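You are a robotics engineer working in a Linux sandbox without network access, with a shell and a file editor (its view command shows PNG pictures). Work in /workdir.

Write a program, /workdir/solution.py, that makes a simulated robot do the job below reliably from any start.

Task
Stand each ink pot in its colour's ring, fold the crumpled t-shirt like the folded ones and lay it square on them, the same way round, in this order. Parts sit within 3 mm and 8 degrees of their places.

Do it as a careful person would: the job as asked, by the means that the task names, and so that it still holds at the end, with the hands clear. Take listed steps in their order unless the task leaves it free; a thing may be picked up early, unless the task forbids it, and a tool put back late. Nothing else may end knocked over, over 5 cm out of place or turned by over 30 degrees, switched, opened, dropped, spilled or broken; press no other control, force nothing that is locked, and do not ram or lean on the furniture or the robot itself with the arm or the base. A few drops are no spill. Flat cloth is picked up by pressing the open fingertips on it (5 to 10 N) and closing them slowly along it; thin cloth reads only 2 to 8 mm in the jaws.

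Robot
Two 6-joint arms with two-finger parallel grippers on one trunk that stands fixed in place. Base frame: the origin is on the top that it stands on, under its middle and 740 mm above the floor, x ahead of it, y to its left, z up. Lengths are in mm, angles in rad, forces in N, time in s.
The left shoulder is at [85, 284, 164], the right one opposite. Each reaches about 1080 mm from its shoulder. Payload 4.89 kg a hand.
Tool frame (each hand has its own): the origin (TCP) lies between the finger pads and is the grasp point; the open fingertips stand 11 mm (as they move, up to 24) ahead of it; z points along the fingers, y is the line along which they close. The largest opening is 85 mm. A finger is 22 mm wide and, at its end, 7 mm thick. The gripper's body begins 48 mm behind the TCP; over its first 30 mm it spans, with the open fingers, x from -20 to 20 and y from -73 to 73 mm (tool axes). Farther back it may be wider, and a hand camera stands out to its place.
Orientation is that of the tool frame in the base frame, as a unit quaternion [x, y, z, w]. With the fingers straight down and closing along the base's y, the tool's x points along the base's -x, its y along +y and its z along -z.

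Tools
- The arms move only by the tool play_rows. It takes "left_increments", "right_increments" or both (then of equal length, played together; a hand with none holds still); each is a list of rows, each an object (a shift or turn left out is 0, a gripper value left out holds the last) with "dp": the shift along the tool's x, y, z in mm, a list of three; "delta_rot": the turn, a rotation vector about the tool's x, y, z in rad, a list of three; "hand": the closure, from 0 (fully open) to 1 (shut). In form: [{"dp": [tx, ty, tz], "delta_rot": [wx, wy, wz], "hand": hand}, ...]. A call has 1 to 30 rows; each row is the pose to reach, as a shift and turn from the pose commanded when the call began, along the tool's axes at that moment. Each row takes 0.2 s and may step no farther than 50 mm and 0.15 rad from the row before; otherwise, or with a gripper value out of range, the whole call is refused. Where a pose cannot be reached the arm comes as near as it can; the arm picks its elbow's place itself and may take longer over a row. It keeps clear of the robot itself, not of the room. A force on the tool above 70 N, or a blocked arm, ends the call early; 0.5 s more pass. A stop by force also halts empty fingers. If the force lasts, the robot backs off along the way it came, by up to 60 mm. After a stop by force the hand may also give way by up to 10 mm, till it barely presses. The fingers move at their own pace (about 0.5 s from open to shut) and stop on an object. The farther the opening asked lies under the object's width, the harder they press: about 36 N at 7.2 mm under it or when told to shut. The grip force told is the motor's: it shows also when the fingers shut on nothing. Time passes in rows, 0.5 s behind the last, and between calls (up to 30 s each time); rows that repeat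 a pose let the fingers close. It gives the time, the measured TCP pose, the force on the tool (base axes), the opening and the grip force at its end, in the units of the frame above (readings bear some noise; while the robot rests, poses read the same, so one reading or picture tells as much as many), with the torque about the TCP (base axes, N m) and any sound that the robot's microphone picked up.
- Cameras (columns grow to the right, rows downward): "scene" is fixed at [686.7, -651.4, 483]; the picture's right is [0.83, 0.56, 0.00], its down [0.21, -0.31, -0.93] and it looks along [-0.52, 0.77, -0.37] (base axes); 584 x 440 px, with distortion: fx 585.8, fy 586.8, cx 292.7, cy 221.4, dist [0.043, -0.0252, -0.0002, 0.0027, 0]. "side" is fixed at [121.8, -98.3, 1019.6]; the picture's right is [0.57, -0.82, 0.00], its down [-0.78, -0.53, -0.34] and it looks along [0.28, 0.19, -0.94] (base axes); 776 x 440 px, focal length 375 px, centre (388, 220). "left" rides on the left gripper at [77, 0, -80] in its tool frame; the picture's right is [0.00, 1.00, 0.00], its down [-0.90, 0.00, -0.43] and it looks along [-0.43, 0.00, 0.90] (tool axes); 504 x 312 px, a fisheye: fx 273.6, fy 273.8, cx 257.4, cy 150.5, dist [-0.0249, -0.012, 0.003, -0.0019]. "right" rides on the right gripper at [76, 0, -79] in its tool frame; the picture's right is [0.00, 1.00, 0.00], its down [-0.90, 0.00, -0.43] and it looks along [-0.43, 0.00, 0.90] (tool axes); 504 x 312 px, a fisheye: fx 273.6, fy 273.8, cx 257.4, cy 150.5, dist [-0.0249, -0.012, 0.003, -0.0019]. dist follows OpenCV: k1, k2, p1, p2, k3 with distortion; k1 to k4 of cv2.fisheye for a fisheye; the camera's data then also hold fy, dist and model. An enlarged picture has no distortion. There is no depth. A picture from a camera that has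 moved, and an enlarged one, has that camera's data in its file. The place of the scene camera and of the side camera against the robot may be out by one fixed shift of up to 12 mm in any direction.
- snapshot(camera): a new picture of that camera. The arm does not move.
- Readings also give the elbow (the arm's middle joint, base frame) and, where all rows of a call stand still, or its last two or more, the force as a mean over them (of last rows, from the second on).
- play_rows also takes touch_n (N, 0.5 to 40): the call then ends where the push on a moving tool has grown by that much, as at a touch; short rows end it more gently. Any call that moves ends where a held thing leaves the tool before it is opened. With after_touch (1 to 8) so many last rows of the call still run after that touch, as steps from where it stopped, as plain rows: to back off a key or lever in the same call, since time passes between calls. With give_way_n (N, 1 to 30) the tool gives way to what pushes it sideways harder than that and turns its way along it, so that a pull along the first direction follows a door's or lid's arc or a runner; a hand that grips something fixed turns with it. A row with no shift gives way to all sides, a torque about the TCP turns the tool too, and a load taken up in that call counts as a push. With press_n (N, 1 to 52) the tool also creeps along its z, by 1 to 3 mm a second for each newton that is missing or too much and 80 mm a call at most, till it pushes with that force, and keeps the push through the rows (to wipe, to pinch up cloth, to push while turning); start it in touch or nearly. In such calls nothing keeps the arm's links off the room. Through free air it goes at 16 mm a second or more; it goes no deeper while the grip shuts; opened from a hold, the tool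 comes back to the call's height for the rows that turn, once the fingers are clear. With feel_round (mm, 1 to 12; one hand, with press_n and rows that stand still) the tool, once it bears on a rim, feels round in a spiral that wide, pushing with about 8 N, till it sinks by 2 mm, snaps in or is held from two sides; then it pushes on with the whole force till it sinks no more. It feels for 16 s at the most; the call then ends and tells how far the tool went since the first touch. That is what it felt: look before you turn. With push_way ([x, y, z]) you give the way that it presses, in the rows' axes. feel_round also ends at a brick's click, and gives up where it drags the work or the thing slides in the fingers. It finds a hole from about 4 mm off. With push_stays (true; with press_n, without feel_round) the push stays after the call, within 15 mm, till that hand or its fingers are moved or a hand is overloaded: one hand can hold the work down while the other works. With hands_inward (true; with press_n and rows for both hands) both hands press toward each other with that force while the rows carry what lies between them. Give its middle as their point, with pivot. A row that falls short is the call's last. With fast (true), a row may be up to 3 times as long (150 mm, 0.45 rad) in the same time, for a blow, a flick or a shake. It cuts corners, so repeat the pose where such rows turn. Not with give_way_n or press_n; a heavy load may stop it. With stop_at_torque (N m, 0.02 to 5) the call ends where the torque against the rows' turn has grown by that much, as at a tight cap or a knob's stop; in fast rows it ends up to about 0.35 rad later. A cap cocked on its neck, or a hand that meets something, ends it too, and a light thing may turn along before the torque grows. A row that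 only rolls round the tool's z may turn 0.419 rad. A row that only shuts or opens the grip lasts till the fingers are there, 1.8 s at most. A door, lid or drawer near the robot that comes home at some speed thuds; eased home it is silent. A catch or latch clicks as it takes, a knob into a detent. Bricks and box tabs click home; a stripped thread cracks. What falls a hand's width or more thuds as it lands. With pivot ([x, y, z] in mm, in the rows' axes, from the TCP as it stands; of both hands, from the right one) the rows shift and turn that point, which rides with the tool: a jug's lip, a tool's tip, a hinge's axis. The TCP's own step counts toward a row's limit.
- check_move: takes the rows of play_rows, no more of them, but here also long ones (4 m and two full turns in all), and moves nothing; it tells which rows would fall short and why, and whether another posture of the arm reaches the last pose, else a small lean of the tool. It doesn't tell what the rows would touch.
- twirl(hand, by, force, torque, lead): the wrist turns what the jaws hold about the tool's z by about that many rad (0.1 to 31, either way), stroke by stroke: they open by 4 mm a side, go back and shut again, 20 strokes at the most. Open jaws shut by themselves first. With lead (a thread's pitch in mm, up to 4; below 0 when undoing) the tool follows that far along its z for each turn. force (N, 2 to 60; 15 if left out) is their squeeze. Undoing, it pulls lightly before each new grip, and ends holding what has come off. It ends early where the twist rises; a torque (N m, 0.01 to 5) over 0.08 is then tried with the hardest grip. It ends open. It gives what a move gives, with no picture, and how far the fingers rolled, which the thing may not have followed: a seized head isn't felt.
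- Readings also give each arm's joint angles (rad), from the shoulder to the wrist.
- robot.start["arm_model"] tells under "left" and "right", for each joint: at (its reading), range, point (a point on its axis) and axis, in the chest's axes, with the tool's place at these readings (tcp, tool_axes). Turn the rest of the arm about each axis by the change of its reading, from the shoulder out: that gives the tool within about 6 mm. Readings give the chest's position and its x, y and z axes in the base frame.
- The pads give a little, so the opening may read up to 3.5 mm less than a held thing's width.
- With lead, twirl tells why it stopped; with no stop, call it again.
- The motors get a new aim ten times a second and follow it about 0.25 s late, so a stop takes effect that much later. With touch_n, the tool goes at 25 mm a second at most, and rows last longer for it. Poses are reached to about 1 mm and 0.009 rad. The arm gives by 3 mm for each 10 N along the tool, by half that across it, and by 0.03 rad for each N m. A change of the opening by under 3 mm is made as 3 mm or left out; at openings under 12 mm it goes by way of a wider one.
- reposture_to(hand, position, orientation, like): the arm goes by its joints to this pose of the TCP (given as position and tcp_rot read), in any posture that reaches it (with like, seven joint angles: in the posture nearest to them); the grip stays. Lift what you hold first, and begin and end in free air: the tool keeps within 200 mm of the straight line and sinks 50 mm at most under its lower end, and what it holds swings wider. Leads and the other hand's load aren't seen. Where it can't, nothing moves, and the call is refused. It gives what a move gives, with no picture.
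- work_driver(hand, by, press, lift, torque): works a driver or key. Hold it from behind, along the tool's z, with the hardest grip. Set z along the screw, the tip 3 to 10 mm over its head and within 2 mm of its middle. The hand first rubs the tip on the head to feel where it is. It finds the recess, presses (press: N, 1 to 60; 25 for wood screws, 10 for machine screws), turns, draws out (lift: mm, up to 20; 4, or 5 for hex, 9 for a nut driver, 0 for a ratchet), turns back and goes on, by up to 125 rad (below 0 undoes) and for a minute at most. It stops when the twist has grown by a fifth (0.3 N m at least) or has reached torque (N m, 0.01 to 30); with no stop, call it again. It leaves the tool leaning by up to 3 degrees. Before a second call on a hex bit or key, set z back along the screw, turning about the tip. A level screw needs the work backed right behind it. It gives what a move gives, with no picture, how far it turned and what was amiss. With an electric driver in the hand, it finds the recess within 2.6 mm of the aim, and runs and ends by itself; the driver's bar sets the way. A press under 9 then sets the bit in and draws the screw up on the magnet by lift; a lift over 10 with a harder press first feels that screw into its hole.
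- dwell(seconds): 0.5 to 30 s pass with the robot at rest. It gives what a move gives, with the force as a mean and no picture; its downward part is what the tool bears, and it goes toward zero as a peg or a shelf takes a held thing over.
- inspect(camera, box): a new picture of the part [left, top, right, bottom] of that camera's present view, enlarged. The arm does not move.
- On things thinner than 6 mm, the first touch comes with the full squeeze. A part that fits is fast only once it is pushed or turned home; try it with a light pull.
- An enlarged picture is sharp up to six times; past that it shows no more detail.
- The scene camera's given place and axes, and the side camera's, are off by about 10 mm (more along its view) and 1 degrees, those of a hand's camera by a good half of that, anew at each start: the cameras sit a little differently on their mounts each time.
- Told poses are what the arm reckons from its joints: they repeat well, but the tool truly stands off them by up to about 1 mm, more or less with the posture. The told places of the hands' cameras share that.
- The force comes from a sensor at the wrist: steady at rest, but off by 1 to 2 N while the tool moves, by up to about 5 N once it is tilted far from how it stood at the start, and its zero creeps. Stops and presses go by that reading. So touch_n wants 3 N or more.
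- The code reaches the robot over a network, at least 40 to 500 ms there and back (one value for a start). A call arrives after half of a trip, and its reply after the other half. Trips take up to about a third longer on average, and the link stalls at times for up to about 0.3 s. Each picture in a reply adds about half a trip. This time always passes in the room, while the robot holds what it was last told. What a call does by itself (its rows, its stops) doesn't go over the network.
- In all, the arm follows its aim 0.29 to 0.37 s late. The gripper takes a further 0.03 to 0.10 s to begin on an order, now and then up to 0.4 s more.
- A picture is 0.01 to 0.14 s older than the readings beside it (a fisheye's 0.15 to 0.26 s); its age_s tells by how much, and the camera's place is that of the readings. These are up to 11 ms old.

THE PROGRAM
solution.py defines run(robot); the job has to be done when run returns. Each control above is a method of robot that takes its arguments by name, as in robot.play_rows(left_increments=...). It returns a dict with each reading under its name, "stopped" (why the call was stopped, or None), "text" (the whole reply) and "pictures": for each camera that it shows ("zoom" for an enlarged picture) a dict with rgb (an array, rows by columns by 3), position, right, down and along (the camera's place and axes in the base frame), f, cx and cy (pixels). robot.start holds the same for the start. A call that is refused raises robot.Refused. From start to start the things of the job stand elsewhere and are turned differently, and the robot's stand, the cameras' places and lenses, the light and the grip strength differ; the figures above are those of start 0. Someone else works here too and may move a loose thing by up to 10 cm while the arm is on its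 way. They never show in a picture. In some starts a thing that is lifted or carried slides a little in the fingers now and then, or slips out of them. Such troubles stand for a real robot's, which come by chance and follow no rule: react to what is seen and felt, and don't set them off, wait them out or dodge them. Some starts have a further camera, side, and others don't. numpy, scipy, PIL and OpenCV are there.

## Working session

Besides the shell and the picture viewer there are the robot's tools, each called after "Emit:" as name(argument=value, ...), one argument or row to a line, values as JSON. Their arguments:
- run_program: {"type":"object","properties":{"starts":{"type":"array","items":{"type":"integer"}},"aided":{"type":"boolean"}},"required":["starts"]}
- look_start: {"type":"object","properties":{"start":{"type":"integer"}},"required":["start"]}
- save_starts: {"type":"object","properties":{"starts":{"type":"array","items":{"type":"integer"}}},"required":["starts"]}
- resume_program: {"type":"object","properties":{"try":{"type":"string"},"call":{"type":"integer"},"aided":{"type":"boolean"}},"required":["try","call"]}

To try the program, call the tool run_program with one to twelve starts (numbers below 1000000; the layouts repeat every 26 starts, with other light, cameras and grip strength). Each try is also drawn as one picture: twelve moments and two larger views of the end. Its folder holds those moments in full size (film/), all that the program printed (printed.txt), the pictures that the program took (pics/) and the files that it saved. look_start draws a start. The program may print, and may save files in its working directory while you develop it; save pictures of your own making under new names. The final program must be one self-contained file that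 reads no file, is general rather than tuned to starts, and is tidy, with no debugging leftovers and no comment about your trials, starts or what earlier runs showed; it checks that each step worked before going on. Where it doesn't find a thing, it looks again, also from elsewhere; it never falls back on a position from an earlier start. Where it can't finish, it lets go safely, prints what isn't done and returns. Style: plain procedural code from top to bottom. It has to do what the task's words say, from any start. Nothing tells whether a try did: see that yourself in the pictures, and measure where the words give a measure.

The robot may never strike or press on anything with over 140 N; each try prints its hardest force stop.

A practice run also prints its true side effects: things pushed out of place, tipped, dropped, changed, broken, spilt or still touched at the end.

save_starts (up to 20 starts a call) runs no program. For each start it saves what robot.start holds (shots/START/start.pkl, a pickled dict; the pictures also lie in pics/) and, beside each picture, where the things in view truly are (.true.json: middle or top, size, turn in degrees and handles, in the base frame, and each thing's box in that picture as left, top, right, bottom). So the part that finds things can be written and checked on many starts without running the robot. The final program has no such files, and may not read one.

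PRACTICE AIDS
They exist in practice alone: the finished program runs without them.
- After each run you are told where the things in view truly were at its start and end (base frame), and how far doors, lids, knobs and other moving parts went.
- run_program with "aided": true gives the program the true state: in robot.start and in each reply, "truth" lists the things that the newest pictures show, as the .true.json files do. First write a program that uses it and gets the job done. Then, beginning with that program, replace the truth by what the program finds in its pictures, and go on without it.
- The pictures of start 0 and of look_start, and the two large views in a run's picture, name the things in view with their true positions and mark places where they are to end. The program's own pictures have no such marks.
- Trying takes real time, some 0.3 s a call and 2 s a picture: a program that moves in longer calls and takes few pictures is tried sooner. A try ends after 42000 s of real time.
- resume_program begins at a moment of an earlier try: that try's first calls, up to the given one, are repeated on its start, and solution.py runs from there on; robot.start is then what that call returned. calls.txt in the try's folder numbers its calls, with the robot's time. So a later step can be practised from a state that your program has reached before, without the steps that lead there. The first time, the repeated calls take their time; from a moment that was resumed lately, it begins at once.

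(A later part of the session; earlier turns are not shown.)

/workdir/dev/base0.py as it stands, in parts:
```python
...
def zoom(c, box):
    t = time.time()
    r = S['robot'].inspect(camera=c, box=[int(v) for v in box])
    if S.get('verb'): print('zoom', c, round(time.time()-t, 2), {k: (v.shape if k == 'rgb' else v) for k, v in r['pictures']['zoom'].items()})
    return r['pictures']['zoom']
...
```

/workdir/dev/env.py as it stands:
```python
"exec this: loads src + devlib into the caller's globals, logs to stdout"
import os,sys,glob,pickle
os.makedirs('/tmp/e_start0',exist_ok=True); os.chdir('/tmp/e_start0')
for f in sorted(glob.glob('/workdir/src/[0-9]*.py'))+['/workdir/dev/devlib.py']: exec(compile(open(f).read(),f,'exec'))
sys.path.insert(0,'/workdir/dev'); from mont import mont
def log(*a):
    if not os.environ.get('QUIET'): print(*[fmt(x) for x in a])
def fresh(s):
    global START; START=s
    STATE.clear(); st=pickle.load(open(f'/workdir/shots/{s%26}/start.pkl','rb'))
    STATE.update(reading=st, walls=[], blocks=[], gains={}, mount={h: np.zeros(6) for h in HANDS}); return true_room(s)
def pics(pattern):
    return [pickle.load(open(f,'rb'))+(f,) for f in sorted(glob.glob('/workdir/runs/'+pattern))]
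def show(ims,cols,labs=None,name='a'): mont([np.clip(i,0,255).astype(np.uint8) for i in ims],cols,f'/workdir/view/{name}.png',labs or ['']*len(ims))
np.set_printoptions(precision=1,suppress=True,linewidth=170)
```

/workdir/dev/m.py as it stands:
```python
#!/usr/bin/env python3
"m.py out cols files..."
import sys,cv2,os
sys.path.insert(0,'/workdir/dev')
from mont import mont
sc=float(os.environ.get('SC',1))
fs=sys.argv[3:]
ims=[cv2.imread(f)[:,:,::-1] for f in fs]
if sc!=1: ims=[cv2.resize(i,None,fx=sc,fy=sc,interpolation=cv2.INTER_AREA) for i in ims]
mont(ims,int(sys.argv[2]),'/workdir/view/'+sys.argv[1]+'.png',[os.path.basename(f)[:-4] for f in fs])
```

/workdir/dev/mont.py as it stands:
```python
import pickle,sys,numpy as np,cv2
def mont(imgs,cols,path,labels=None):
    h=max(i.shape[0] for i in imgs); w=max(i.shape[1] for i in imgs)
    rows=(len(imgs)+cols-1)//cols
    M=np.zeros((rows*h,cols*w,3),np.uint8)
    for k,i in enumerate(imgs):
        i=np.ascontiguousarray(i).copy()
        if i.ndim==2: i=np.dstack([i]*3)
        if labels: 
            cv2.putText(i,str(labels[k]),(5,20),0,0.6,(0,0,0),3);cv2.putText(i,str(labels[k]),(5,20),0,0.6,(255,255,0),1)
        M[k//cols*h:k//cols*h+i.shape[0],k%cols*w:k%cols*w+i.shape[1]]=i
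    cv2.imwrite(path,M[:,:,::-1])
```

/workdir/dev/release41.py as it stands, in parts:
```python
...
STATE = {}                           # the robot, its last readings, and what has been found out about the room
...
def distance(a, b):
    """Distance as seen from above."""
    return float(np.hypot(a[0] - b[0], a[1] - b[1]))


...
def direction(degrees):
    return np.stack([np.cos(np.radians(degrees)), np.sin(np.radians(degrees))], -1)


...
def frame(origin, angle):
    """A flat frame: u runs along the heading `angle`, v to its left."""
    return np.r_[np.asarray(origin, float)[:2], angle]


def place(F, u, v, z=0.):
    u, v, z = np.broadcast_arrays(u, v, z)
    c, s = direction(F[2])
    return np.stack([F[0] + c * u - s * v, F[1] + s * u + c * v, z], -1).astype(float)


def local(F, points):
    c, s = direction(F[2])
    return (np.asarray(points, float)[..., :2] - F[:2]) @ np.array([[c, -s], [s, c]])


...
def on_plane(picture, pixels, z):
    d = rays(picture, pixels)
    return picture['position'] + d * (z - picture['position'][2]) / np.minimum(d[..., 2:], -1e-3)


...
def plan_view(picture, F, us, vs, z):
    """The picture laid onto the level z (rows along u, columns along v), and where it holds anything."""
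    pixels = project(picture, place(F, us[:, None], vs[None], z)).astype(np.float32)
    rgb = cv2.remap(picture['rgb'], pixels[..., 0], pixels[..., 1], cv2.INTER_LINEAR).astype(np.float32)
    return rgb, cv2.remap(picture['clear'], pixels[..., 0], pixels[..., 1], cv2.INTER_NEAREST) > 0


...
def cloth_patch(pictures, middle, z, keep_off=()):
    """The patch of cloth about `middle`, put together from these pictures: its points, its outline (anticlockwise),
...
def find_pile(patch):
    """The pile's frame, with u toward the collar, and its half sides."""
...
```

Emit:
run_program(
  starts=[261,262,260,263,264,265,267,269,273,278,282,283],
)

```text
start 261: the program ran to its end; ended at 219 s after 81 calls; force stops 0; side effects: none; picture: runs/041_start261/film.png
truly, at the start (base frame, mm): red ink pot middle [381.0, 58.0, 25.0], turned 75.0 degrees; orange ink pot middle [442.0, -134.0, 25.0], turned -171.0 degrees; green ink pot middle [552.0, 36.0, 25.0], turned 86.0 degrees; teal ink pot middle [452.0, 34.0, 25.0], turned 47.0 degrees; black ink pot middle [499.0, -10.0, 25.0], turned 166.0 degrees; crumpled cream t-shirt middle [588.0, 244.0, 21.0], its own corners (two of the hem, then the upper outer ends) [[618.0, 215.0, 3.0], [639.0, 226.0, 2.0], [631.0, 330.0, 1.0], [629.0, 113.0, 2.0]], the middle of its top edge [561.0, 202.0, 1.0], 29% lying open; ink pot rack middle [284.0, -37.0, 10.0], turned 45.0 degrees
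truly, at the end (base frame, mm): red ink pot middle [362.0, -113.0, 30.0], turned 120.0 degrees; orange ink pot middle [324.0, -74.0, 30.0], turned -145.0 degrees; green ink pot middle [286.0, -35.0, 30.0], turned 143.0 degrees; teal ink pot middle [248.0, 2.0, 30.0], turned 92.0 degrees; black ink pot middle [210.0, 41.0, 30.0], turned -139.0 degrees; crumpled cream t-shirt middle [588.0, 244.0, 21.0], its own corners (two of the hem, then the upper outer ends) [[618.0, 215.0, 3.0], [639.0, 226.0, 2.0], [631.0, 330.0, 1.0], [629.0, 113.0, 2.0]], the middle of its top edge [561.0, 202.0, 1.0], 29% lying open
Stopped: there is no place where both arms can work the t-shirt and bring it to the pile. Not done: fold the t-shirt and lay it on the pile.

start 262: the program ran to its end; ended at 58 s after 29 calls; force stops 0; side effects: none; picture: runs/041_start262/film.png
truly, at the start (base frame, mm): red ink pot middle [513.0, 487.0, 25.0], turned -143.0 degrees; orange ink pot middle [636.0, 421.0, 25.0], turned -142.0 degrees; green ink pot middle [739.0, 296.0, 25.0], turned -90.0 degrees; teal ink pot middle [631.0, 298.0, 25.0], turned 145.0 degrees; black ink pot middle [663.0, 353.0, 25.0], turned -59.0 degrees; crumpled cream t-shirt middle [760.0, 542.0, 21.0], its own corners (two of the hem, then the upper outer ends) [[762.0, 501.0, 2.0], [786.0, 494.0, 2.0], [850.0, 576.0, 1.0], [701.0, 418.0, 2.0]], the middle of its top edge [712.0, 530.0, 1.0], 28% lying open; ink pot rack middle [532.0, 211.0, 10.0], turned 45.0 degrees
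truly, at the end (base frame, mm): red ink pot middle [513.0, 487.0, 25.0], turned -143.0 degrees; orange ink pot middle [636.0, 421.0, 25.0], turned -142.0 degrees; green ink pot middle [739.0, 296.0, 25.0], turned -90.0 degrees; teal ink pot middle [631.0, 298.0, 25.0], turned 145.0 degrees; black ink pot middle [663.0, 353.0, 25.0], turned -59.0 degrees; crumpled cream t-shirt middle [760.0, 542.0, 21.0], its own corners (two of the hem, then the upper outer ends) [[762.0, 501.0, 2.0], [786.0, 494.0, 2.0], [850.0, 576.0, 1.0], [701.0, 418.0, 2.0]], the middle of its top edge [712.0, 530.0, 1.0], 28% lying open; ink pot rack middle [532.0, 211.0, 10.0], turned 45.0 degrees
Stopped: the rings of the rack were not found. Not done: stand the ink pots in their rings; fold the t-shirt and lay it on the pile.

start 260: the program ran to its end; ended at 359 s after 132 calls; force stops 0; side effects: none; picture: runs/041_start260/film.png
truly, at the start (base frame, mm): red ink pot middle [502.0, -12.0, 25.0], turned -88.0 degrees; orange ink pot middle [257.0, -74.0, 25.0], turned 173.0 degrees; green ink pot middle [318.0, -2.0, 25.0], turned 147.0 degrees; teal ink pot middle [393.0, 12.0, 25.0], turned -10.0 degrees; black ink pot middle [357.0, -82.0, 25.0], turned 174.0 degrees; crumpled cream t-shirt middle [307.0, 216.0, 21.0], its own corners (two of the hem, then the upper outer ends) [[347.0, 204.0, 2.0], [361.0, 223.0, 2.0], [309.0, 313.0, 1.0], [400.0, 116.0, 2.0]], the middle of its top edge [301.0, 168.0, 1.0], 29% lying open; ink pot rack middle [377.0, -175.0, 10.0], turned 90.0 degrees
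truly, at the end (base frame, mm): red ink pot middle [485.0, -176.0, 30.0], turned -98.0 degrees; orange ink pot middle [431.0, -174.0, 30.0], turned 152.0 degrees; green ink pot middle [378.0, -176.0, 30.0], turned 127.0 degrees; teal ink pot middle [324.0, -176.0, 30.0], turned -20.0 degrees; black ink pot middle [270.0, -175.0, 30.0], turned -167.0 degrees; crumpled cream t-shirt middle [381.0, 614.0, 56.0], its own corners (two of the hem, then the upper outer ends) [[289.0, 565.0, 49.0], [277.0, 650.0, 49.0], [386.0, 666.0, 58.0], [349.0, 580.0, 50.0]], the middle of its top edge [269.0, 630.0, 47.0], 26% lying open; folded cream t-shirt middle [362.0, 615.0, 31.0], turned 91.0 degrees; folded cream t-shirt middle [352.0, 611.0, 10.0], turned 89.0 degrees
Done: the ink pots stand in their rings, and the t-shirt lies folded on the pile.

start 263: the program ran to its end; ended at 354 s after 139 calls; force stops 0; side effects: none; picture: runs/041_start263/film.png
truly, at the start (base frame, mm): red ink pot middle [134.0, -288.0, 25.0], turned 131.0 degrees; orange ink pot middle [215.0, -76.0, 25.0], turned -28.0 degrees; green ink pot middle [212.0, -233.0, 25.0], turned 115.0 degrees; teal ink pot middle [407.0, -151.0, 25.0], turned -24.0 degrees; black ink pot middle [262.0, -157.0, 25.0], turned 43.0 degrees; crumpled cream t-shirt middle [311.0, 59.0, 21.0], its own corners (two of the hem, then the upper outer ends) [[350.0, 45.0, 3.0], [366.0, 63.0, 2.0], [316.0, 155.0, 1.0], [401.0, -44.0, 2.0]], the middle of its top edge [303.0, 10.0, 1.0], 29% lying open; ink pot rack middle [327.0, -325.0, 10.0], turned 90.0 degrees
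truly, at the end (base frame, mm): red ink pot middle [435.0, -326.0, 30.0], turned 31.0 degrees; orange ink pot middle [380.0, -326.0, 30.0], turned -98.0 degrees; green ink pot middle [326.0, -325.0, 30.0], turned 115.0 degrees; teal ink pot middle [272.0, -326.0, 30.0], turned -24.0 degrees; black ink pot middle [219.0, -326.0, 30.0], turned 44.0 degrees; crumpled cream t-shirt middle [317.0, 475.0, 57.0], its own corners (two of the hem, then the upper outer ends) [[234.0, 419.0, 45.0], [258.0, 563.0, 22.0], [314.0, 532.0, 55.0], [280.0, 403.0, 60.0]], the middle of its top edge [211.0, 500.0, 43.0], 28% lying open; folded cream t-shirt middle [312.0, 465.0, 31.0], turned 91.0 degrees; folded cream t-shirt middle [302.0, 461.0, 10.0], turned 89.0 degrees; ink pot rack middle [327.0, -325.0, 10.0], turned 90.0 degrees
Stopped: the folded t-shirt does not lie square on the pile. Not done: fold the t-shirt and lay it on the pile.

start 264: the program ran to its end; ended at 424 s after 145 calls; force stops 0; side effects: none; picture: runs/041_start264/film.png
truly, at the start (base frame, mm): red ink pot middle [277.0, 27.0, 25.0], turned -24.0 degrees; orange ink pot middle [411.0, -36.0, 25.0], turned -102.0 degrees; green ink pot middle [517.0, 131.0, 25.0], turned -178.0 degrees; teal ink pot middle [155.0, 35.0, 25.0], turned -175.0 degrees; black ink pot middle [533.0, -105.0, 25.0], turned 37.0 degrees; crumpled cream t-shirt middle [376.0, 238.0, 21.0], its own corners (two of the hem, then the upper outer ends) [[418.0, 236.0, 2.0], [427.0, 259.0, 2.0], [352.0, 331.0, 1.0], [493.0, 167.0, 2.0]], the middle of its top edge [383.0, 190.0, 1.0], 29% lying open; ink pot rack middle [377.0, -175.0, 10.0], turned 90.0 degrees
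truly, at the end (base frame, mm): red ink pot middle [484.0, -172.0, 30.0], turned -54.0 degrees; orange ink pot middle [430.0, -173.0, 30.0], turned -114.0 degrees; green ink pot middle [377.0, -173.0, 30.0], turned 173.0 degrees; teal ink pot middle [323.0, -173.0, 30.0], turned 145.0 degrees; black ink pot middle [268.0, -174.0, 30.0], turned 28.0 degrees; crumpled cream t-shirt middle [376.0, 613.0, 57.0], its own corners (two of the hem, then the upper outer ends) [[278.0, 573.0, 53.0], [270.0, 659.0, 50.0], [349.0, 639.0, 54.0], [368.0, 552.0, 53.0]], the middle of its top edge [266.0, 619.0, 49.0], 25% lying open; folded cream t-shirt middle [362.0, 615.0, 31.0], turned 91.0 degrees; folded cream t-shirt middle [352.0, 611.0, 10.0], turned 89.0 degrees
Done: the ink pots stand in their rings, and the t-shirt lies folded on the pile.

start 265: the program ran to its end; ended at 704 s after 476 calls; force stops 0; side effects: none; picture: runs/041_start265/film.png
truly, at the start (base frame, mm): red ink pot middle [252.0, -57.0, 25.0], turned 11.0 degrees; orange ink pot middle [484.0, -25.0, 25.0], turned -135.0 degrees; green ink pot middle [374.0, -8.0, 25.0], turned 110.0 degrees; teal ink pot middle [410.0, -102.0, 25.0], turned 11.0 degrees; black ink pot middle [133.0, -18.0, 25.0], turned -158.0 degrees; crumpled cream t-shirt middle [310.0, 234.0, 21.0], its own corners (two of the hem, then the upper outer ends) [[350.0, 222.0, 3.0], [364.0, 241.0, 2.0], [311.0, 330.0, 1.0], [405.0, 136.0, 2.0]], the middle of its top edge [305.0, 186.0, 1.0], 28% lying open; ink pot rack middle [327.0, -225.0, 10.0], turned 90.0 degrees
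truly, at the end (base frame, mm): red ink pot middle [435.0, -228.0, 30.0], turned -9.0 degrees; orange ink pot middle [380.0, -228.0, 30.0], turned -145.0 degrees; green ink pot middle [327.0, -228.0, 30.0], turned 91.0 degrees; teal ink pot middle [272.0, -227.0, 30.0], turned 10.0 degrees; black ink pot middle [229.0, -138.0, 16.0], turned -166.0 degrees; crumpled cream t-shirt middle [310.0, 234.0, 16.0], its own corners (two of the hem, then the upper outer ends) [[369.0, 193.0, 2.0], [362.0, 261.0, 2.0], [301.0, 337.0, 1.0], [406.0, 124.0, 3.0]], the middle of its top edge [299.0, 180.0, 2.0], 32% lying open; folded cream t-shirt middle [312.0, 565.0, 31.0], turned 91.0 degrees; folded cream t-shirt middle [302.0, 561.0, 10.0], turned 89.0 degrees; ink pot rack middle [327.0, -227.0, 10.0], turned 90.0 degrees
Stopped: 1 of the ink pots could not be stood in their rings. Not done: stand the ink pots in their rings; fold the t-shirt and lay it on the pile.

start 267: the program ran to its end; ended at 372 s after 136 calls; force stops 0; side effects: none; picture: runs/041_start267/film.png
truly, at the start (base frame, mm): red ink pot middle [236.0, 15.0, 25.0], turned -72.0 degrees; orange ink pot middle [377.0, -78.0, 25.0], turned -154.0 degrees; green ink pot middle [533.0, -23.0, 25.0], turned -6.0 degrees; teal ink pot middle [305.0, -16.0, 25.0], turned -16.0 degrees; black ink pot middle [149.0, -69.0, 25.0], turned 75.0 degrees; crumpled cream t-shirt middle [348.0, 258.0, 21.0], its own corners (two of the hem, then the upper outer ends) [[383.0, 234.0, 2.0], [403.0, 249.0, 2.0], [376.0, 350.0, 1.0], [411.0, 136.0, 2.0]], the middle of its top edge [329.0, 212.0, 1.0], 29% lying open; ink pot rack middle [377.0, -175.0, 10.0], turned 90.0 degrees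; folded cream t-shirt middle [362.0, 615.0, 31.0], turned 91.0 degrees; folded cream t-shirt middle [352.0, 611.0, 10.0], turned 89.0 degrees
truly, at the end (base frame, mm): red ink pot middle [484.0, -174.0, 30.0], turned -101.0 degrees; orange ink pot middle [432.0, -175.0, 30.0], turned -164.0 degrees; green ink pot middle [378.0, -175.0, 30.0], turned -6.0 degrees; teal ink pot middle [322.0, -174.0, 30.0], turned -36.0 degrees; black ink pot middle [269.0, -174.0, 30.0], turned 35.0 degrees; crumpled cream t-shirt middle [374.0, 612.0, 56.0], its own corners (two of the hem, then the upper outer ends) [[293.0, 562.0, 46.0], [284.0, 661.0, 46.0], [365.0, 660.0, 59.0], [361.0, 559.0, 52.0]], the middle of its top edge [254.0, 605.0, 43.0], 27% lying open; folded cream t-shirt middle [362.0, 615.0, 31.0], turned 91.0 degrees; folded cream t-shirt middle [352.0, 611.0, 10.0], turned 89.0 degrees
Done: the ink pots stand in their rings, and the t-shirt lies folded on the pile.

start 269: the program ran to its end; ended at 396 s after 155 calls; force stops 0; side effects: none; picture: runs/041_start269/film.png
truly, at the start (base frame, mm): red ink pot middle [373.0, 37.0, 25.0], turned 105.0 degrees; orange ink pot middle [162.0, 128.0, 25.0], turned -120.0 degrees; green ink pot middle [309.0, -90.0, 25.0], turned -115.0 degrees; teal ink pot middle [435.0, -20.0, 25.0], turned -130.0 degrees; black ink pot middle [291.0, -23.0, 25.0], turned -70.0 degrees; crumpled cream t-shirt middle [471.0, 140.0, 21.0], its own corners (two of the hem, then the upper outer ends) [[492.0, 104.0, 2.0], [515.0, 108.0, 2.0], [537.0, 210.0, 1.0], [474.0, 4.0, 1.0]], the middle of its top edge [434.0, 108.0, 1.0], 28% lying open; folded cream t-shirt middle [761.0, 462.0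, 31.0], turned 46.0 degrees; folded cream t-shirt middle [751.0, 466.0, 10.0], turned 44.0 degrees; ink pot rack middle [214.0, -107.0, 10.0], turned 45.0 degrees
truly, at the end (base frame, mm): red ink pot middle [288.0, -181.0, 30.0], turned 31.0 degrees; orange ink pot middle [249.0, -145.0, 30.0], turned -103.0 degrees; green ink pot middle [210.0, -108.0, 30.0], turned -78.0 degrees; teal ink pot middle [170.0, -70.0, 30.0], turned -44.0 degrees; black ink pot middle [131.0, -33.0, 30.0], turned -11.0 degrees; crumpled cream t-shirt middle [765.0, 449.0, 57.0], its own corners (two of the hem, then the upper outer ends) [[672.0, 474.0, 55.0], [741.0, 562.0, 52.0], [750.0, 477.0, 67.0], [745.0, 430.0, 51.0]], the middle of its top edge [681.0, 516.0, 45.0], 28% lying open; folded cream t-shirt middle [761.0, 462.0, 31.0], turned 46.0 degrees; folded cream t-shirt middle [751.0, 466.0, 10.0], turned 44.0 degrees
Done: the ink pots stand in their rings, and the t-shirt lies folded on the pile.

start 273: the program ran to its end; ended at 466 s after 174 calls; force stops 0; side effects: none; picture: runs/041_start273/film.png
truly, at the start (base frame, mm): red ink pot middle [143.0, -169.0, 25.0], turned -156.0 degrees; orange ink pot middle [531.0, 29.0, 25.0], turned 55.0 degrees; green ink pot middle [239.0, -42.0, 25.0], turned 99.0 degrees; teal ink pot middle [396.0, -72.0, 25.0], turned -2.0 degrees; black ink pot middle [284.0, 21.0, 25.0], turned -180.0 degrees; crumpled cream t-shirt middle [403.0, 206.0, 21.0], its own corners (two of the hem, then the upper outer ends) [[442.0, 191.0, 2.0], [458.0, 209.0, 2.0], [410.0, 302.0, 1.0], [491.0, 101.0, 2.0]], the middle of its top edge [394.0, 158.0, 1.0], 28% lying open; ink pot rack middle [377.0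, -175.0, 10.0], turned 90.0 degrees
truly, at the end (base frame, mm): red ink pot middle [484.0, -174.0, 30.0], turned 174.0 degrees; orange ink pot middle [431.0, -175.0, 30.0], turned 45.0 degrees; green ink pot middle [376.0, -175.0, 30.0], turned 70.0 degrees; teal ink pot middle [322.0, -175.0, 30.0], turned -12.0 degrees; black ink pot middle [267.0, -175.0, 30.0], turned -86.0 degrees; crumpled cream t-shirt middle [375.0, 616.0, 56.0], its own corners (two of the hem, then the upper outer ends) [[281.0, 575.0, 47.0], [279.0, 654.0, 49.0], [373.0, 663.0, 55.0], [342.0, 553.0, 61.0]], the middle of its top edge [258.0, 633.0, 43.0], 26% lying open; folded cream t-shirt middle [362.0, 615.0, 31.0], turned 91.0 degrees; folded cream t-shirt middle [352.0, 611.0, 10.0], turned 89.0 degrees
Done: the ink pots stand in their rings, and the t-shirt lies folded on the pile.

start 278: the program ran to its end; ended at 363 s after 135 calls; force stops 0; side effects: none; picture: runs/041_start278/film.png
truly, at the start (base frame, mm): red ink pot middle [475.0, -96.0, 25.0], turned 83.0 degrees; orange ink pot middle [342.0, -5.0, 25.0], turned -33.0 degrees; green ink pot middle [210.0, -5.0, 25.0], turned -9.0 degrees; teal ink pot middle [403.0, 59.0, 25.0], turned 16.0 degrees; black ink pot middle [101.0, -63.0, 25.0], turned 59.0 degrees; crumpled cream t-shirt middle [360.0, 279.0, 21.0], its own corners (two of the hem, then the upper outer ends) [[402.0, 279.0, 2.0], [410.0, 302.0, 2.0], [332.0, 371.0, 1.0], [481.0, 214.0, 2.0]], the middle of its top edge [370.0, 231.0, 1.0], 28% lying open; ink pot rack middle [377.0, -175.0, 10.0], turned 90.0 degrees; folded cream t-shirt middle [362.0, 615.0, 31.0], turned 91.0 degrees
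truly, at the end (base frame, mm): red ink pot middle [485.0, -176.0, 30.0], turned 43.0 degrees; orange ink pot middle [430.0, -176.0, 30.0], turned -52.0 degrees; green ink pot middle [376.0, -175.0, 30.0], turned -39.0 degrees; teal ink pot middle [323.0, -176.0, 30.0], turned -5.0 degrees; black ink pot middle [268.0, -175.0, 30.0], turned 29.0 degrees; crumpled cream t-shirt middle [374.0, 615.0, 57.0], its own corners (two of the hem, then the upper outer ends) [[276.0, 552.0, 50.0], [273.0, 668.0, 52.0], [362.0, 664.0, 51.0], [373.0, 567.0, 51.0]], the middle of its top edge [262.0, 625.0, 48.0], 27% lying open; folded cream t-shirt middle [362.0, 615.0, 31.0], turned 91.0 degrees; folded cream t-shirt middle [352.0, 611.0, 10.0], turned 89.0 degrees
Done: the ink pots stand in their rings, and the t-shirt lies folded on the pile.

start 282: the program ran to its end; ended at 440 s after 163 calls; force stops 0; side effects: none; picture: runs/041_start282/film.png
truly, at the start (base frame, mm): red ink pot middle [289.0, 50.0, 25.0], turned 164.0 degrees; orange ink pot middle [211.0, 23.0, 25.0], turned 107.0 degrees; green ink pot middle [389.0, 7.0, 25.0], turned 22.0 degrees; teal ink pot middle [271.0, -13.0, 25.0], turned 104.0 degrees; black ink pot middle [110.0, -52.0, 25.0], turned -119.0 degrees; crumpled cream t-shirt middle [276.0, 185.0, 21.0], its own corners (two of the hem, then the upper outer ends) [[315.0, 170.0, 2.0], [331.0, 189.0, 2.0], [282.0, 281.0, 1.0], [365.0, 81.0, 2.0]], the middle of its top edge [268.0, 137.0, 1.0], 28% lying open; ink pot rack middle [277.0, -175.0, 10.0], turned 90.0 degrees
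truly, at the end (base frame, mm): red ink pot middle [385.0, -174.0, 30.0], turned 134.0 degrees; orange ink pot middle [330.0, -175.0, 30.0], turned 77.0 degrees; green ink pot middle [277.0, -174.0, 30.0], turned 31.0 degrees; teal ink pot middle [223.0, -174.0, 30.0], turned 45.0 degrees; black ink pot middle [168.0, -175.0, 30.0], turned -136.0 degrees; crumpled cream t-shirt middle [263.0, 609.0, 56.0], its own corners (two of the hem, then the upper outer ends) [[166.0, 539.0, 46.0], [169.0, 652.0, 49.0], [259.0, 619.0, 55.0], [245.0, 573.0, 56.0]], the middle of its top edge [154.0, 605.0, 43.0], 27% lying open; folded cream t-shirt middle [262.0, 615.0, 31.0], turned 91.0 degrees; folded cream t-shirt middle [252.0, 611.0, 10.0], turned 89.0 degrees
Done: the ink pots stand in their rings, and the t-shirt lies folded on the pile.

start 283: the program ran to its end; ended at 315 s after 129 calls; force stops 0; side effects: none; picture: runs/041_start283/film.png
truly, at the start (base frame, mm): red ink pot middle [96.0, -189.0, 25.0], turned -91.0 degrees; orange ink pot middle [386.0, -39.0, 25.0], turned -147.0 degrees; green ink pot middle [269.0, -68.0, 25.0], turned 96.0 degrees; teal ink pot middle [498.0, -120.0, 25.0], turned 30.0 degrees; black ink pot middle [407.0, -167.0, 25.0], turned 174.0 degrees; crumpled cream t-shirt middle [381.0, 141.0, 21.0], its own corners (two of the hem, then the upper outer ends) [[419.0, 124.0, 2.0], [436.0, 142.0, 2.0], [394.0, 237.0, 1.0], [463.0, 31.0, 2.0]], the middle of its top edge [370.0, 94.0, 1.0], 28% lying open; ink pot rack middle [377.0, -275.0, 10.0], turned 90.0 degrees
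truly, at the end (base frame, mm): red ink pot middle [484.0, -275.0, 30.0], turned -132.0 degrees; orange ink pot middle [431.0, -276.0, 30.0], turned 173.0 degrees; green ink pot middle [377.0, -274.0, 30.0], turned 77.0 degrees; teal ink pot middle [322.0, -275.0, 30.0], turned 30.0 degrees; black ink pot middle [269.0, -275.0, 30.0], turned 174.0 degrees; crumpled cream t-shirt middle [371.0, 512.0, 57.0], its own corners (two of the hem, then the upper outer ends) [[280.0, 476.0, 57.0], [265.0, 563.0, 50.0], [365.0, 559.0, 51.0], [369.0, 471.0, 51.0]], the middle of its top edge [259.0, 517.0, 44.0], 26% lying open; folded cream t-shirt middle [362.0, 515.0, 31.0], turned 91.0 degrees; folded cream t-shirt middle [352.0, 511.0, 10.0], turned 89.0 degrees; ink pot rack middle [377.0, -275.0, 10.0], turned 90.0 degrees
Done: the ink pots stand in their rings, and the t-shirt lies folded on the pile.
```

```bash
cd /workdir; ls runs/041_start265 runs/041_start263; ls runs/041_start265/pics | wc -l; ls runs/041_start263/pics | tail -8; ls runs/041_start263/film; head -c 1500 runs/041_start265/calls.txt; for s in 260 261 262 263 264 265 267 269 273 278 282 283; do stat -c '%n %y' runs/041_start$s/calls.txt runs/041_start$s/pics/$(ls runs/041_start$s/pics | tail -1); done
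```

```text
runs/041_start263:
calls.txt
film
film.png
pics
printed.txt
solution.py

runs/041_start265:
calls.txt
film
film.png
pics
printed.txt
solution.py
438
145_left.json
145_left.png
153_zoom.json
153_zoom.png
157_left.json
157_left.png
167_zoom.json
167_zoom.png
00_0s.png
01_22s.png
02_40s.png
03_59s.png
04_81s.png
05_104s.png
06_130s.png
07_186s.png
08_221s.png
09_252s.png
10_302s.png
11_354s.png
1 2.6 s play_rows
2 2.6 s snapshot
3 2.7 s snapshot
4 7.2 s play_rows
5 7.3 s snapshot
6 10.0 s play_rows
7 10.0 s snapshot
8 14.5 s play_rows
9 14.5 s snapshot
10 19.1 s play_rows
11 19.1 s snapshot
12 22.0 s play_rows
13 22.1 s snapshot
14 24.0 s play_rows
15 24.0 s snapshot
16 30.0 s play_rows
17 30.1 s snapshot
18 31.7 s play_rows
19 31.7 s snapshot
20 34.3 s play_rows
21 35.9 s play_rows
22 38.6 s play_rows
23 40.2 s play_rows
24 42.1 s play_rows
25 42.2 s snapshot
26 43.8 s play_rows
27 43.9 s snapshot
28 46.5 s play_rows
29 46.6 s snapshot
30 49.4 s play_rows
31 49.4 s snapshot
32 51.9 s play_rows
33 51.9 s snapshot
34 54.2 s play_rows
35 54.3 s snapshot
36 56.5 s play_rows
37 56.5 s snapshot
38 60.5 s play_rows
39 60.5 s snapshot
40 60.6 s inspect
41 63.8 s play_rows
42 63.8 s snapshot
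43 65.5 s play_rows
44 65.5 s snapshot
45 68.1 s play_rows
46 68.2 s snapshot
47 71.0 s play_rows
48 71.1 s snapshot
49 73.5 s play_rows
50 73.5 s snapshot
51 75.8 s play_rows
52 75.8 s snapshot
53 78.1 s play_rows
54 78.1 s snapshot
55 82.2 s play_rows
56 82.2 s snapshot
57 82.3 s inspect
58 85.7 s play_rows
59 85.8 s snapshot
60 87.4 s play_rows
61 87.5 s snapshot
62 90.1 s play_rows
63 90.1 s snapshot
64 93.2 s play_rows
65 93.2 s snapshot
66 94.8 s play_rows
67 94.9 s snapshot
68 97.5 s play_rows
69 99.4 s play_rows
70 102.9 s play_rows
71 103.0 s snapshot
72 107.8 s play_rows
73 109.4 s play_rows
74 110.9 s play_rows
75 110.9 s snapshot
76 112.5 s play_rows
77 112.6 s snapshot
78 1runs/041_start260/calls.txt 1970-01-01 00:00:00.000000000 +0000
runs/041_start260/pics/163_zoom.png 1970-01-01 00:00:00.000000000 +0000
runs/041_start261/calls.txt 1970-01-01 00:00:00.000000000 +0000
runs/041_start261/pics/102_zoom.png 1970-01-01 00:00:00.000000000 +0000
runs/041_start262/calls.txt 1970-01-01 00:00:00.000000000 +0000
runs/041_start262/pics/034_right.png 1970-01-01 00:00:00.000000000 +0000
runs/041_start263/calls.txt 1970-01-01 00:00:00.000000000 +0000
runs/041_start263/pics/167_zoom.png 1970-01-01 00:00:00.000000000 +0000
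runs/041_start264/calls.txt 1970-01-01 00:00:00.000000000 +0000
runs/041_start264/pics/179_zoom.png 1970-01-01 00:00:00.000000000 +0000
runs/041_start265/calls.txt 1970-01-01 00:00:00.000000000 +0000
runs/041_start265/pics/521_right.png 1970-01-01 00:00:00.000000000 +0000
runs/041_start267/calls.txt 1970-01-01 00:00:00.000000000 +0000
runs/041_start267/pics/170_zoom.png 1970-01-01 00:00:00.000000000 +0000
runs/041_start269/calls.txt 1970-01-01 00:00:00.000000000 +0000
runs/041_start269/pics/191_zoom.png 1970-01-01 00:00:00.000000000 +0000
runs/041_start273/calls.txt 1970-01-01 00:00:00.000000000 +0000
runs/041_start273/pics/211_zoom.png 1970-01-01 00:00:00.000000000 +0000
runs/041_start278/calls.txt 1970-01-01 00:00:00.000000000 +0000
runs/041_start278/pics/166_zoom.png 1970-01-01 00:00:00.000000000 +0000
runs/041_start282/calls.txt 1970-01-01 00:00:00.000000000 +0000
runs/041_start282/pics/199_zoom.png 1970-01-01 00:00:00.000000000 +0000
runs/041_start283/calls.txt 1970-01-01 00:00:00.000000000 +0000
runs/041_start283/pics/159_zoom.png 1970-01-01 00:00:00.000000000 +0000
```

View /workdir/runs/041_start265/film.png

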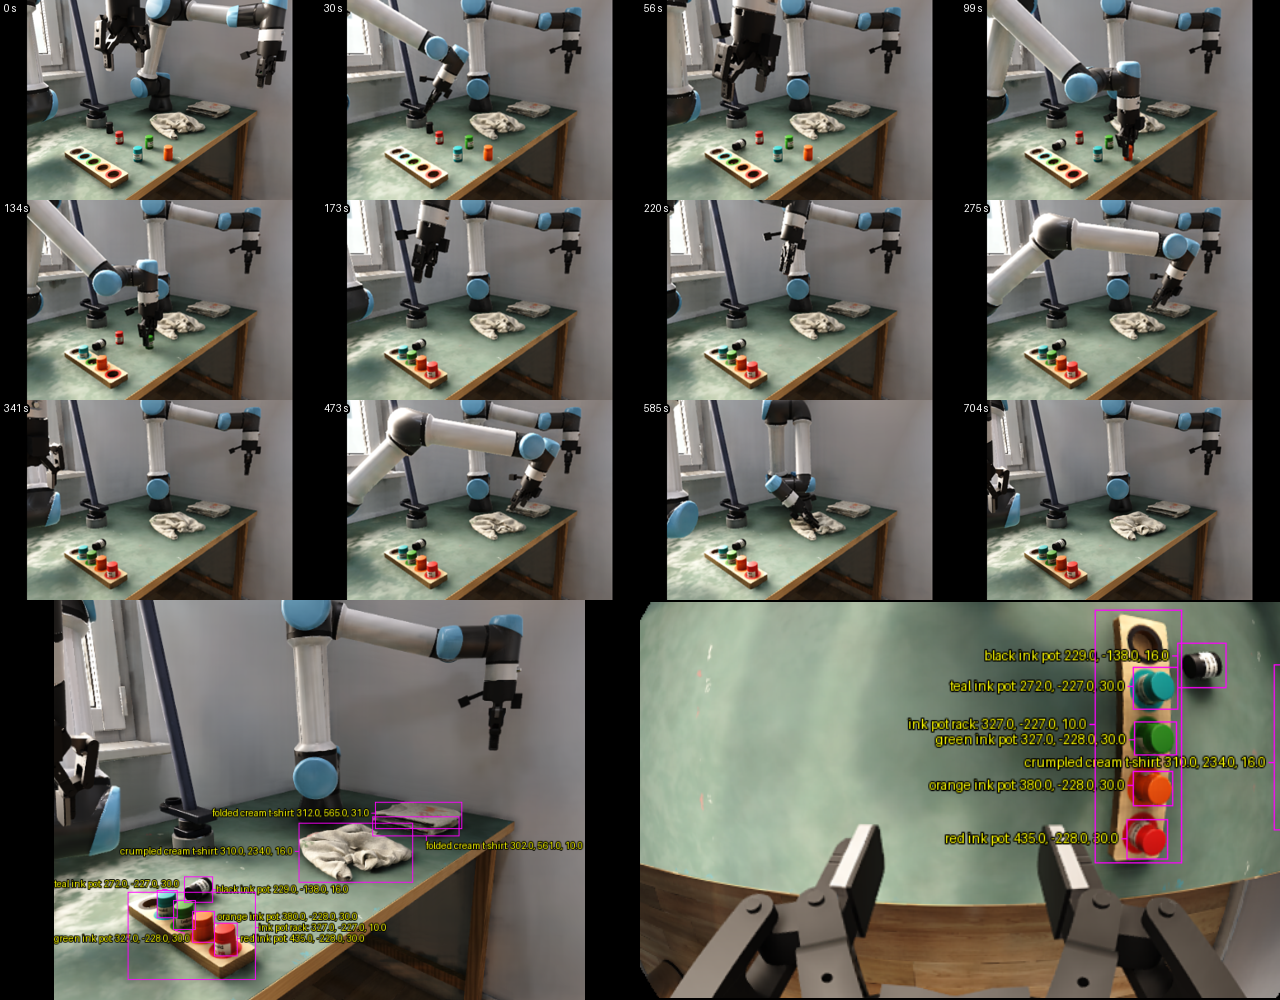

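```bash
cd /workdir; export OMP_NUM_THREADS=1; ls runs/041_start265/pics | head -60 | grep png | tr '\n' ' '; ls runs/041_start265/pics | grep zoom.png | tr '\n' ' '; cat runs/041_start265/pics/$(ls runs/041_start265/pics | grep zoom.json | head -1); cat runs/041_start265/pics/$(ls runs/041_start265/pics | grep right.json | head -2 | tail -1); cd runs/041_start265/pics; SC=0.6 python3 /workdir/dev/m.py a 4 $(ls *.png | sed -n '11,30p')
```

```text
000_left.png 000_right.png 000_scene.png 000_side.png 002_left.png 003_right.png 006_right.png 008_right.png 011_right.png 013_left.png 016_left.png 018_left.png 021_right.png 023_right.png 031_right.png 033_right.png 035_right.png 038_right.png 040_right.png 042_right.png 045_right.png 047_right.png 048_zoom.png 051_right.png 053_right.png 055_right.png 058_right.png 060_right.png 062_right.png 065_right.png 048_zoom.png 068_zoom.png 150_zoom.png 202_zoom.png 221_zoom.png 280_zoom.png 299_zoom.png 321_zoom.png 344_zoom.png 362_zoom.png 397_zoom.png 415_zoom.png 437_zoom.png 495_zoom.png 517_zoom.png {"position": [415.2, 230.4, 238.6], "right": [-0.0202, 0.9998, -0.0062], "down": [0.9998, 0.0203, 0.0], "along": [0.0001, -0.0062, -1.0], "f": 861.8, "cx": 260.5, "cy": 285.3, "age_s": 0.188}{"position": [339.8, -180.8, 590.2], "right": [0.0005, 1.0, 0.0012], "down": [1.0, -0.0005, -0.001], "along": [-0.001, 0.0012, -1.0], "f": 273.6, "cx": 257.4, "cy": 150.5, "fy": 273.8, "dist": [-0.0249, -0.012, 0.003, -0.0019], "model": "fisheye", "age_s": 0.209}
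```

View /workdir/view/a.png

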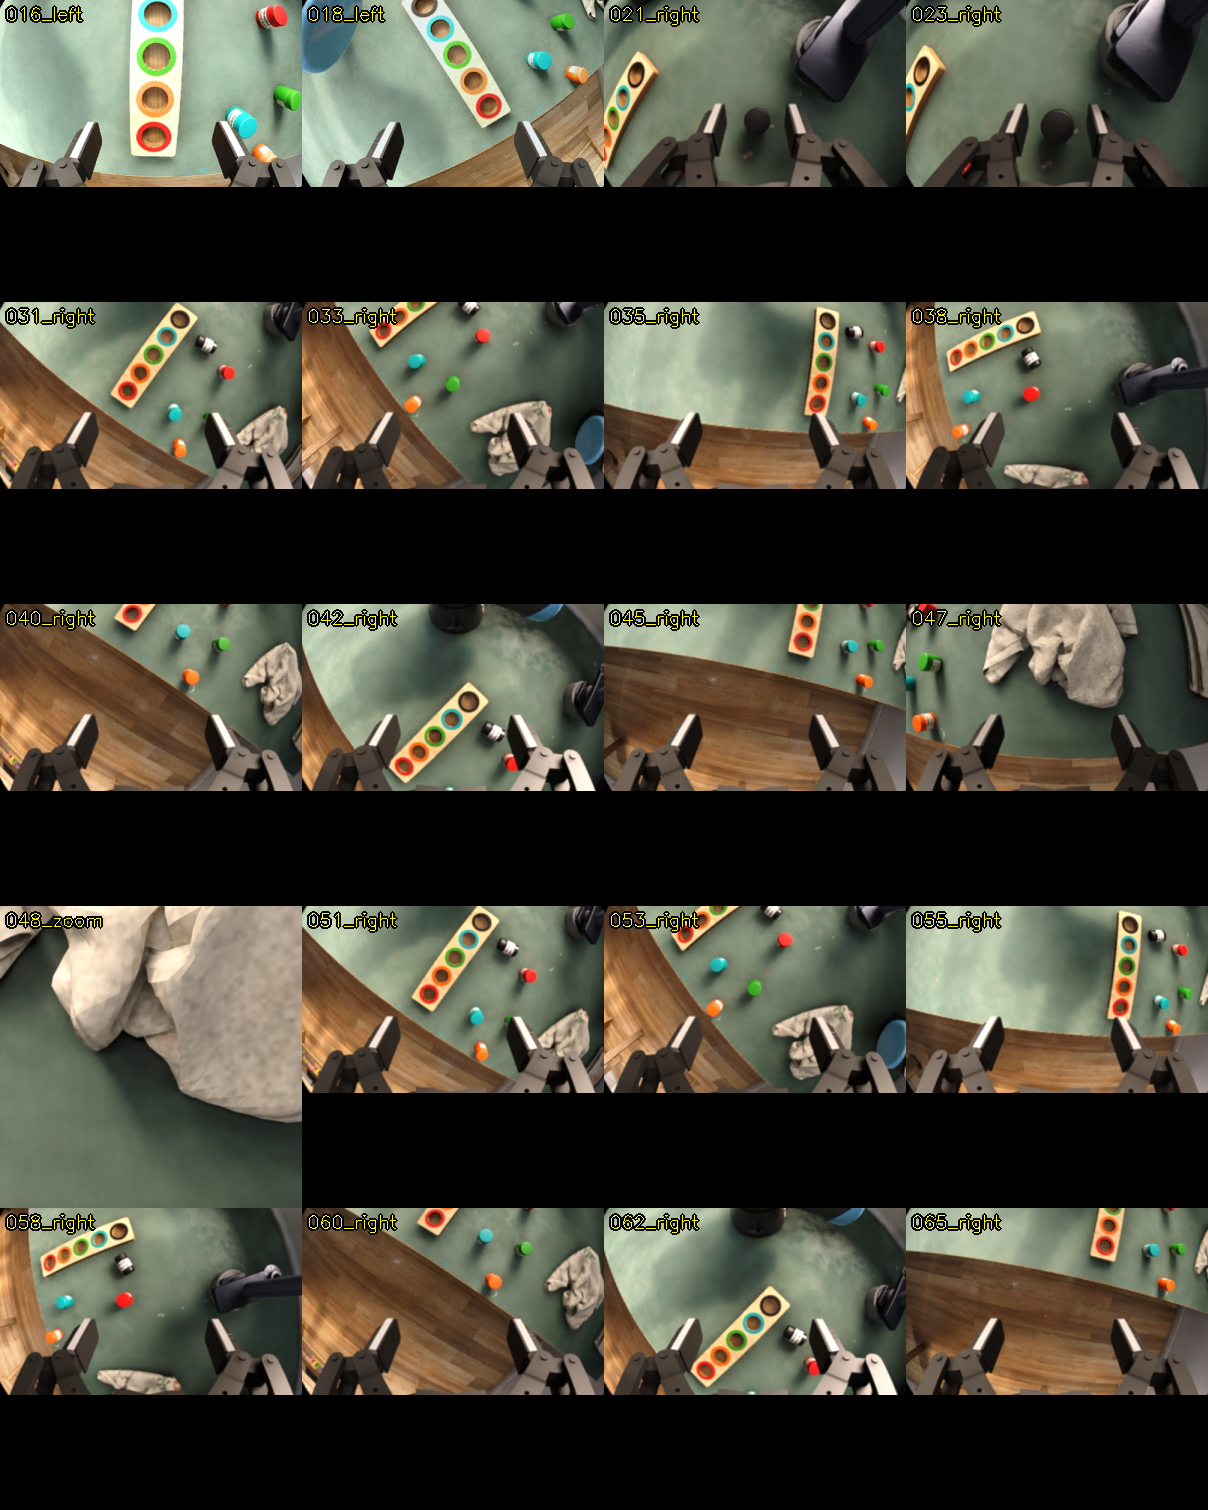

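View /workdir/view/a.png

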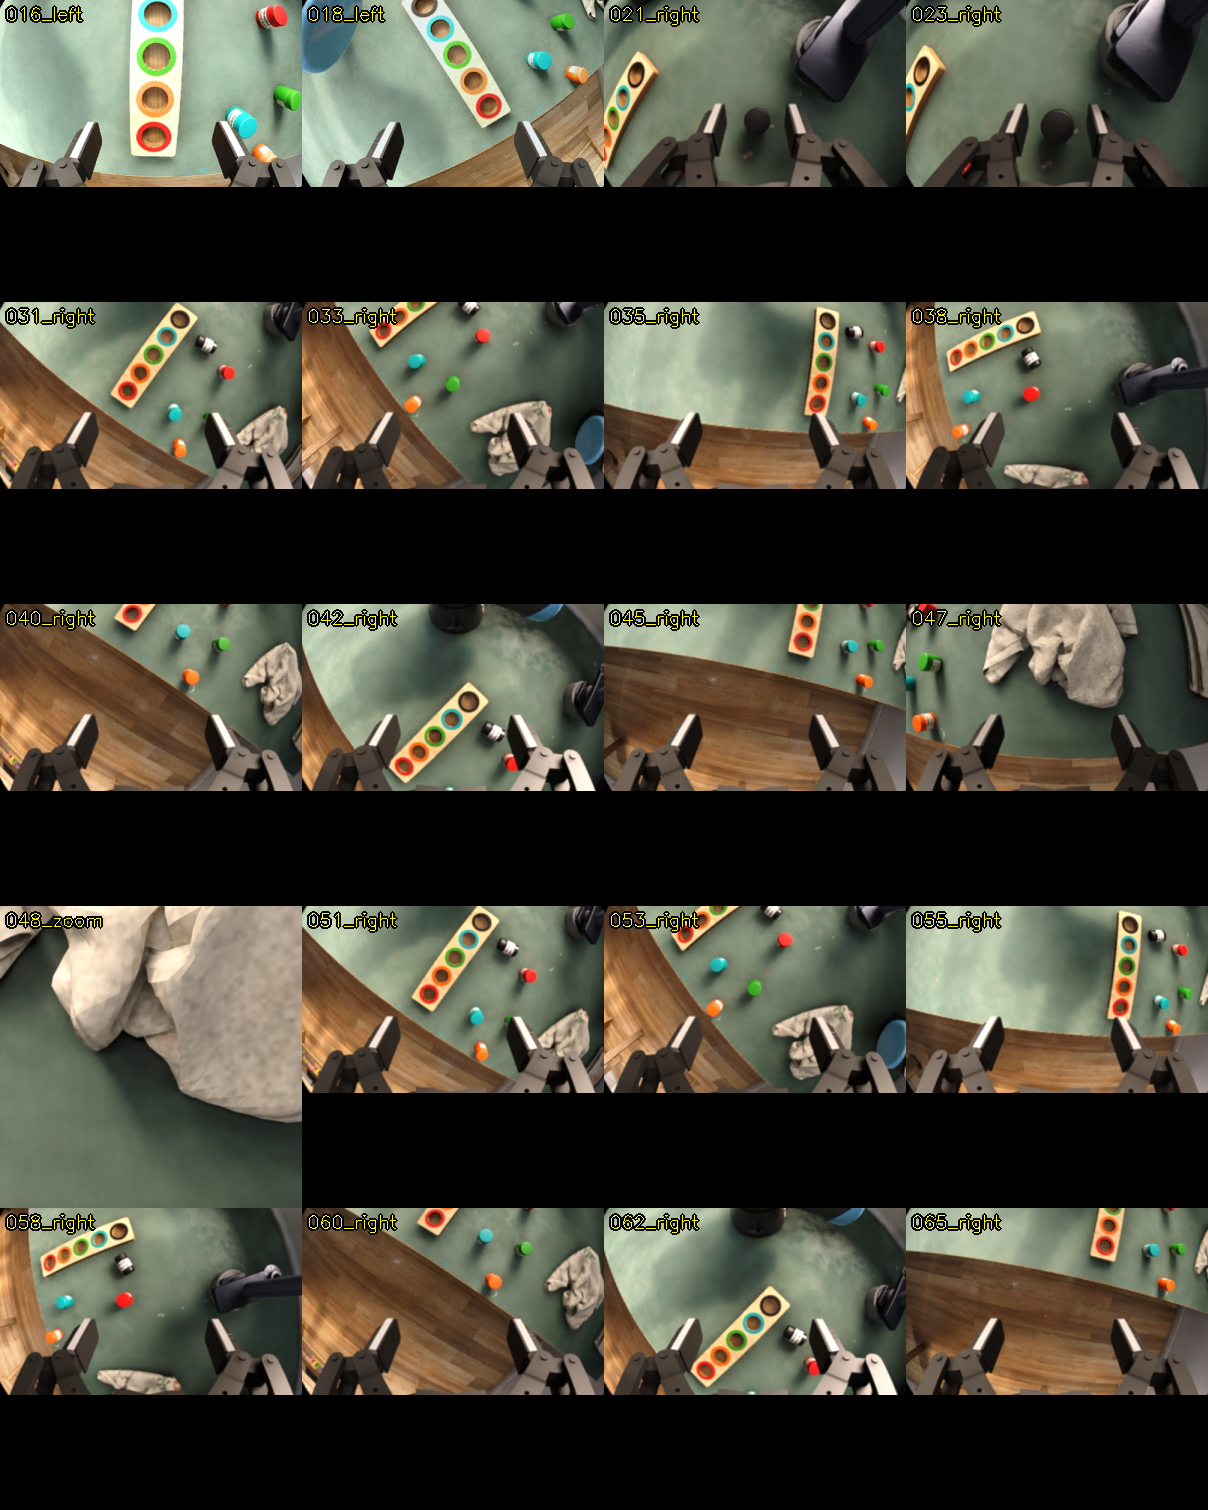

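```bash
cd /workdir/runs/041_start265/pics; SC=0.4 python3 /workdir/dev/m.py a 6 $(ls *zoom.png) $(ls 4[3-5]*right.png | head -9); cd /workdir; export OMP_NUM_THREADS=1; cat > dev/ends2.py <<'E'
import os; os.environ['QUIET']='1'
exec(open('/workdir/dev/env.py').read())
ims=[];labs=[]
for s in map(int,sys.argv[2:]):
    run=f'{sys.argv[1]}_start{s}'; T=fresh(s); U=direction(T[2]); STATE['edges']=[(U,U@place(T,570,0)[:2])]+STATE['walls'][1:]
    Z=[int(os.path.basename(f)[:3]) for f in sorted(glob.glob(f'/workdir/runs/{run}/pics/*zoom.json'))]
    P=raw_pics(run,('zoom',),Z[-3]); pile=frame(place(T,362,615),T[2]+181)
    bare=[n for n in Z[-3:-1] if distance(on_plane(P[n],[P[n]['cx'],P[n]['cy']],40),pile)<120]
    F,half=find_pile(cloth_patch([P[bare[-1]]],pile,38)) if bare else (pile,np.array([108.,90]))
    p=P[Z[-1]]; A=cloth_patch([p],pile,56); q=local(F,A['points'])
    us=np.arange(-150,150,.8); vs=np.arange(-125,125,.8); im,_=plan_view(p,F,us[::-1],vs[::-1],56); im=np.ascontiguousarray(im)
    for g,c in ((0,(0,255,0)),(25,(255,0,255))): cv2.rectangle(im,(int((125-half[1]-g)/.8),int((150-half[0]-g)/.8)),(int((125+half[1]+g)/.8),int((150+half[0]+g)/.8)),c)
    print(s,'pile',2*half,'beyond its edges: far',-q[:,0].min()-half[0],'collar',q[:,0].max()-half[0],'sides',-q[:,1].min()-half[1],q[:,1].max()-half[1])
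    ims.append(im); labs.append(str(s))
show(ims,4 if len(ims)<9 else 5,labs,'b')
E
python3 dev/ends2.py 041 260 263 264 267 269 273 278 282 283 | sed -E 's/(\.[0-9])[0-9]+/\1/g'
```

```text
260 pile [208.5 175.5] beyond its edges: far 9.0 collar -1.5 sides -4.5 15.0
263 pile [223.5 187.5] beyond its edges: far 2.9 collar 13.5 sides 49.5 1.5
264 pile [216. 180.] beyond its edges: far 4.5 collar -1.4 sides 16.5 -6.0
267 pile [220.2 185.3] beyond its edges: far 3.4 collar 13.4 sides -0.2 5.4
269 pile [221.  182.4] beyond its edges: far 15.8 collar -2.2 sides -4.8 27.3
273 pile [219. 183.] beyond its edges: far 8.9 collar 9.0 sides 4.4 1.5
278 pile [216.  181.5] beyond its edges: far 4.5 collar 4.5 sides 9.0 7.5
282 pile [219.8 182.8] beyond its edges: far -7.1 collar 7.5 sides 2.6 11.8
283 pile [226.3 186.9] beyond its edges: far 0.6 collar 4.4 sides 8.0 7.7
```

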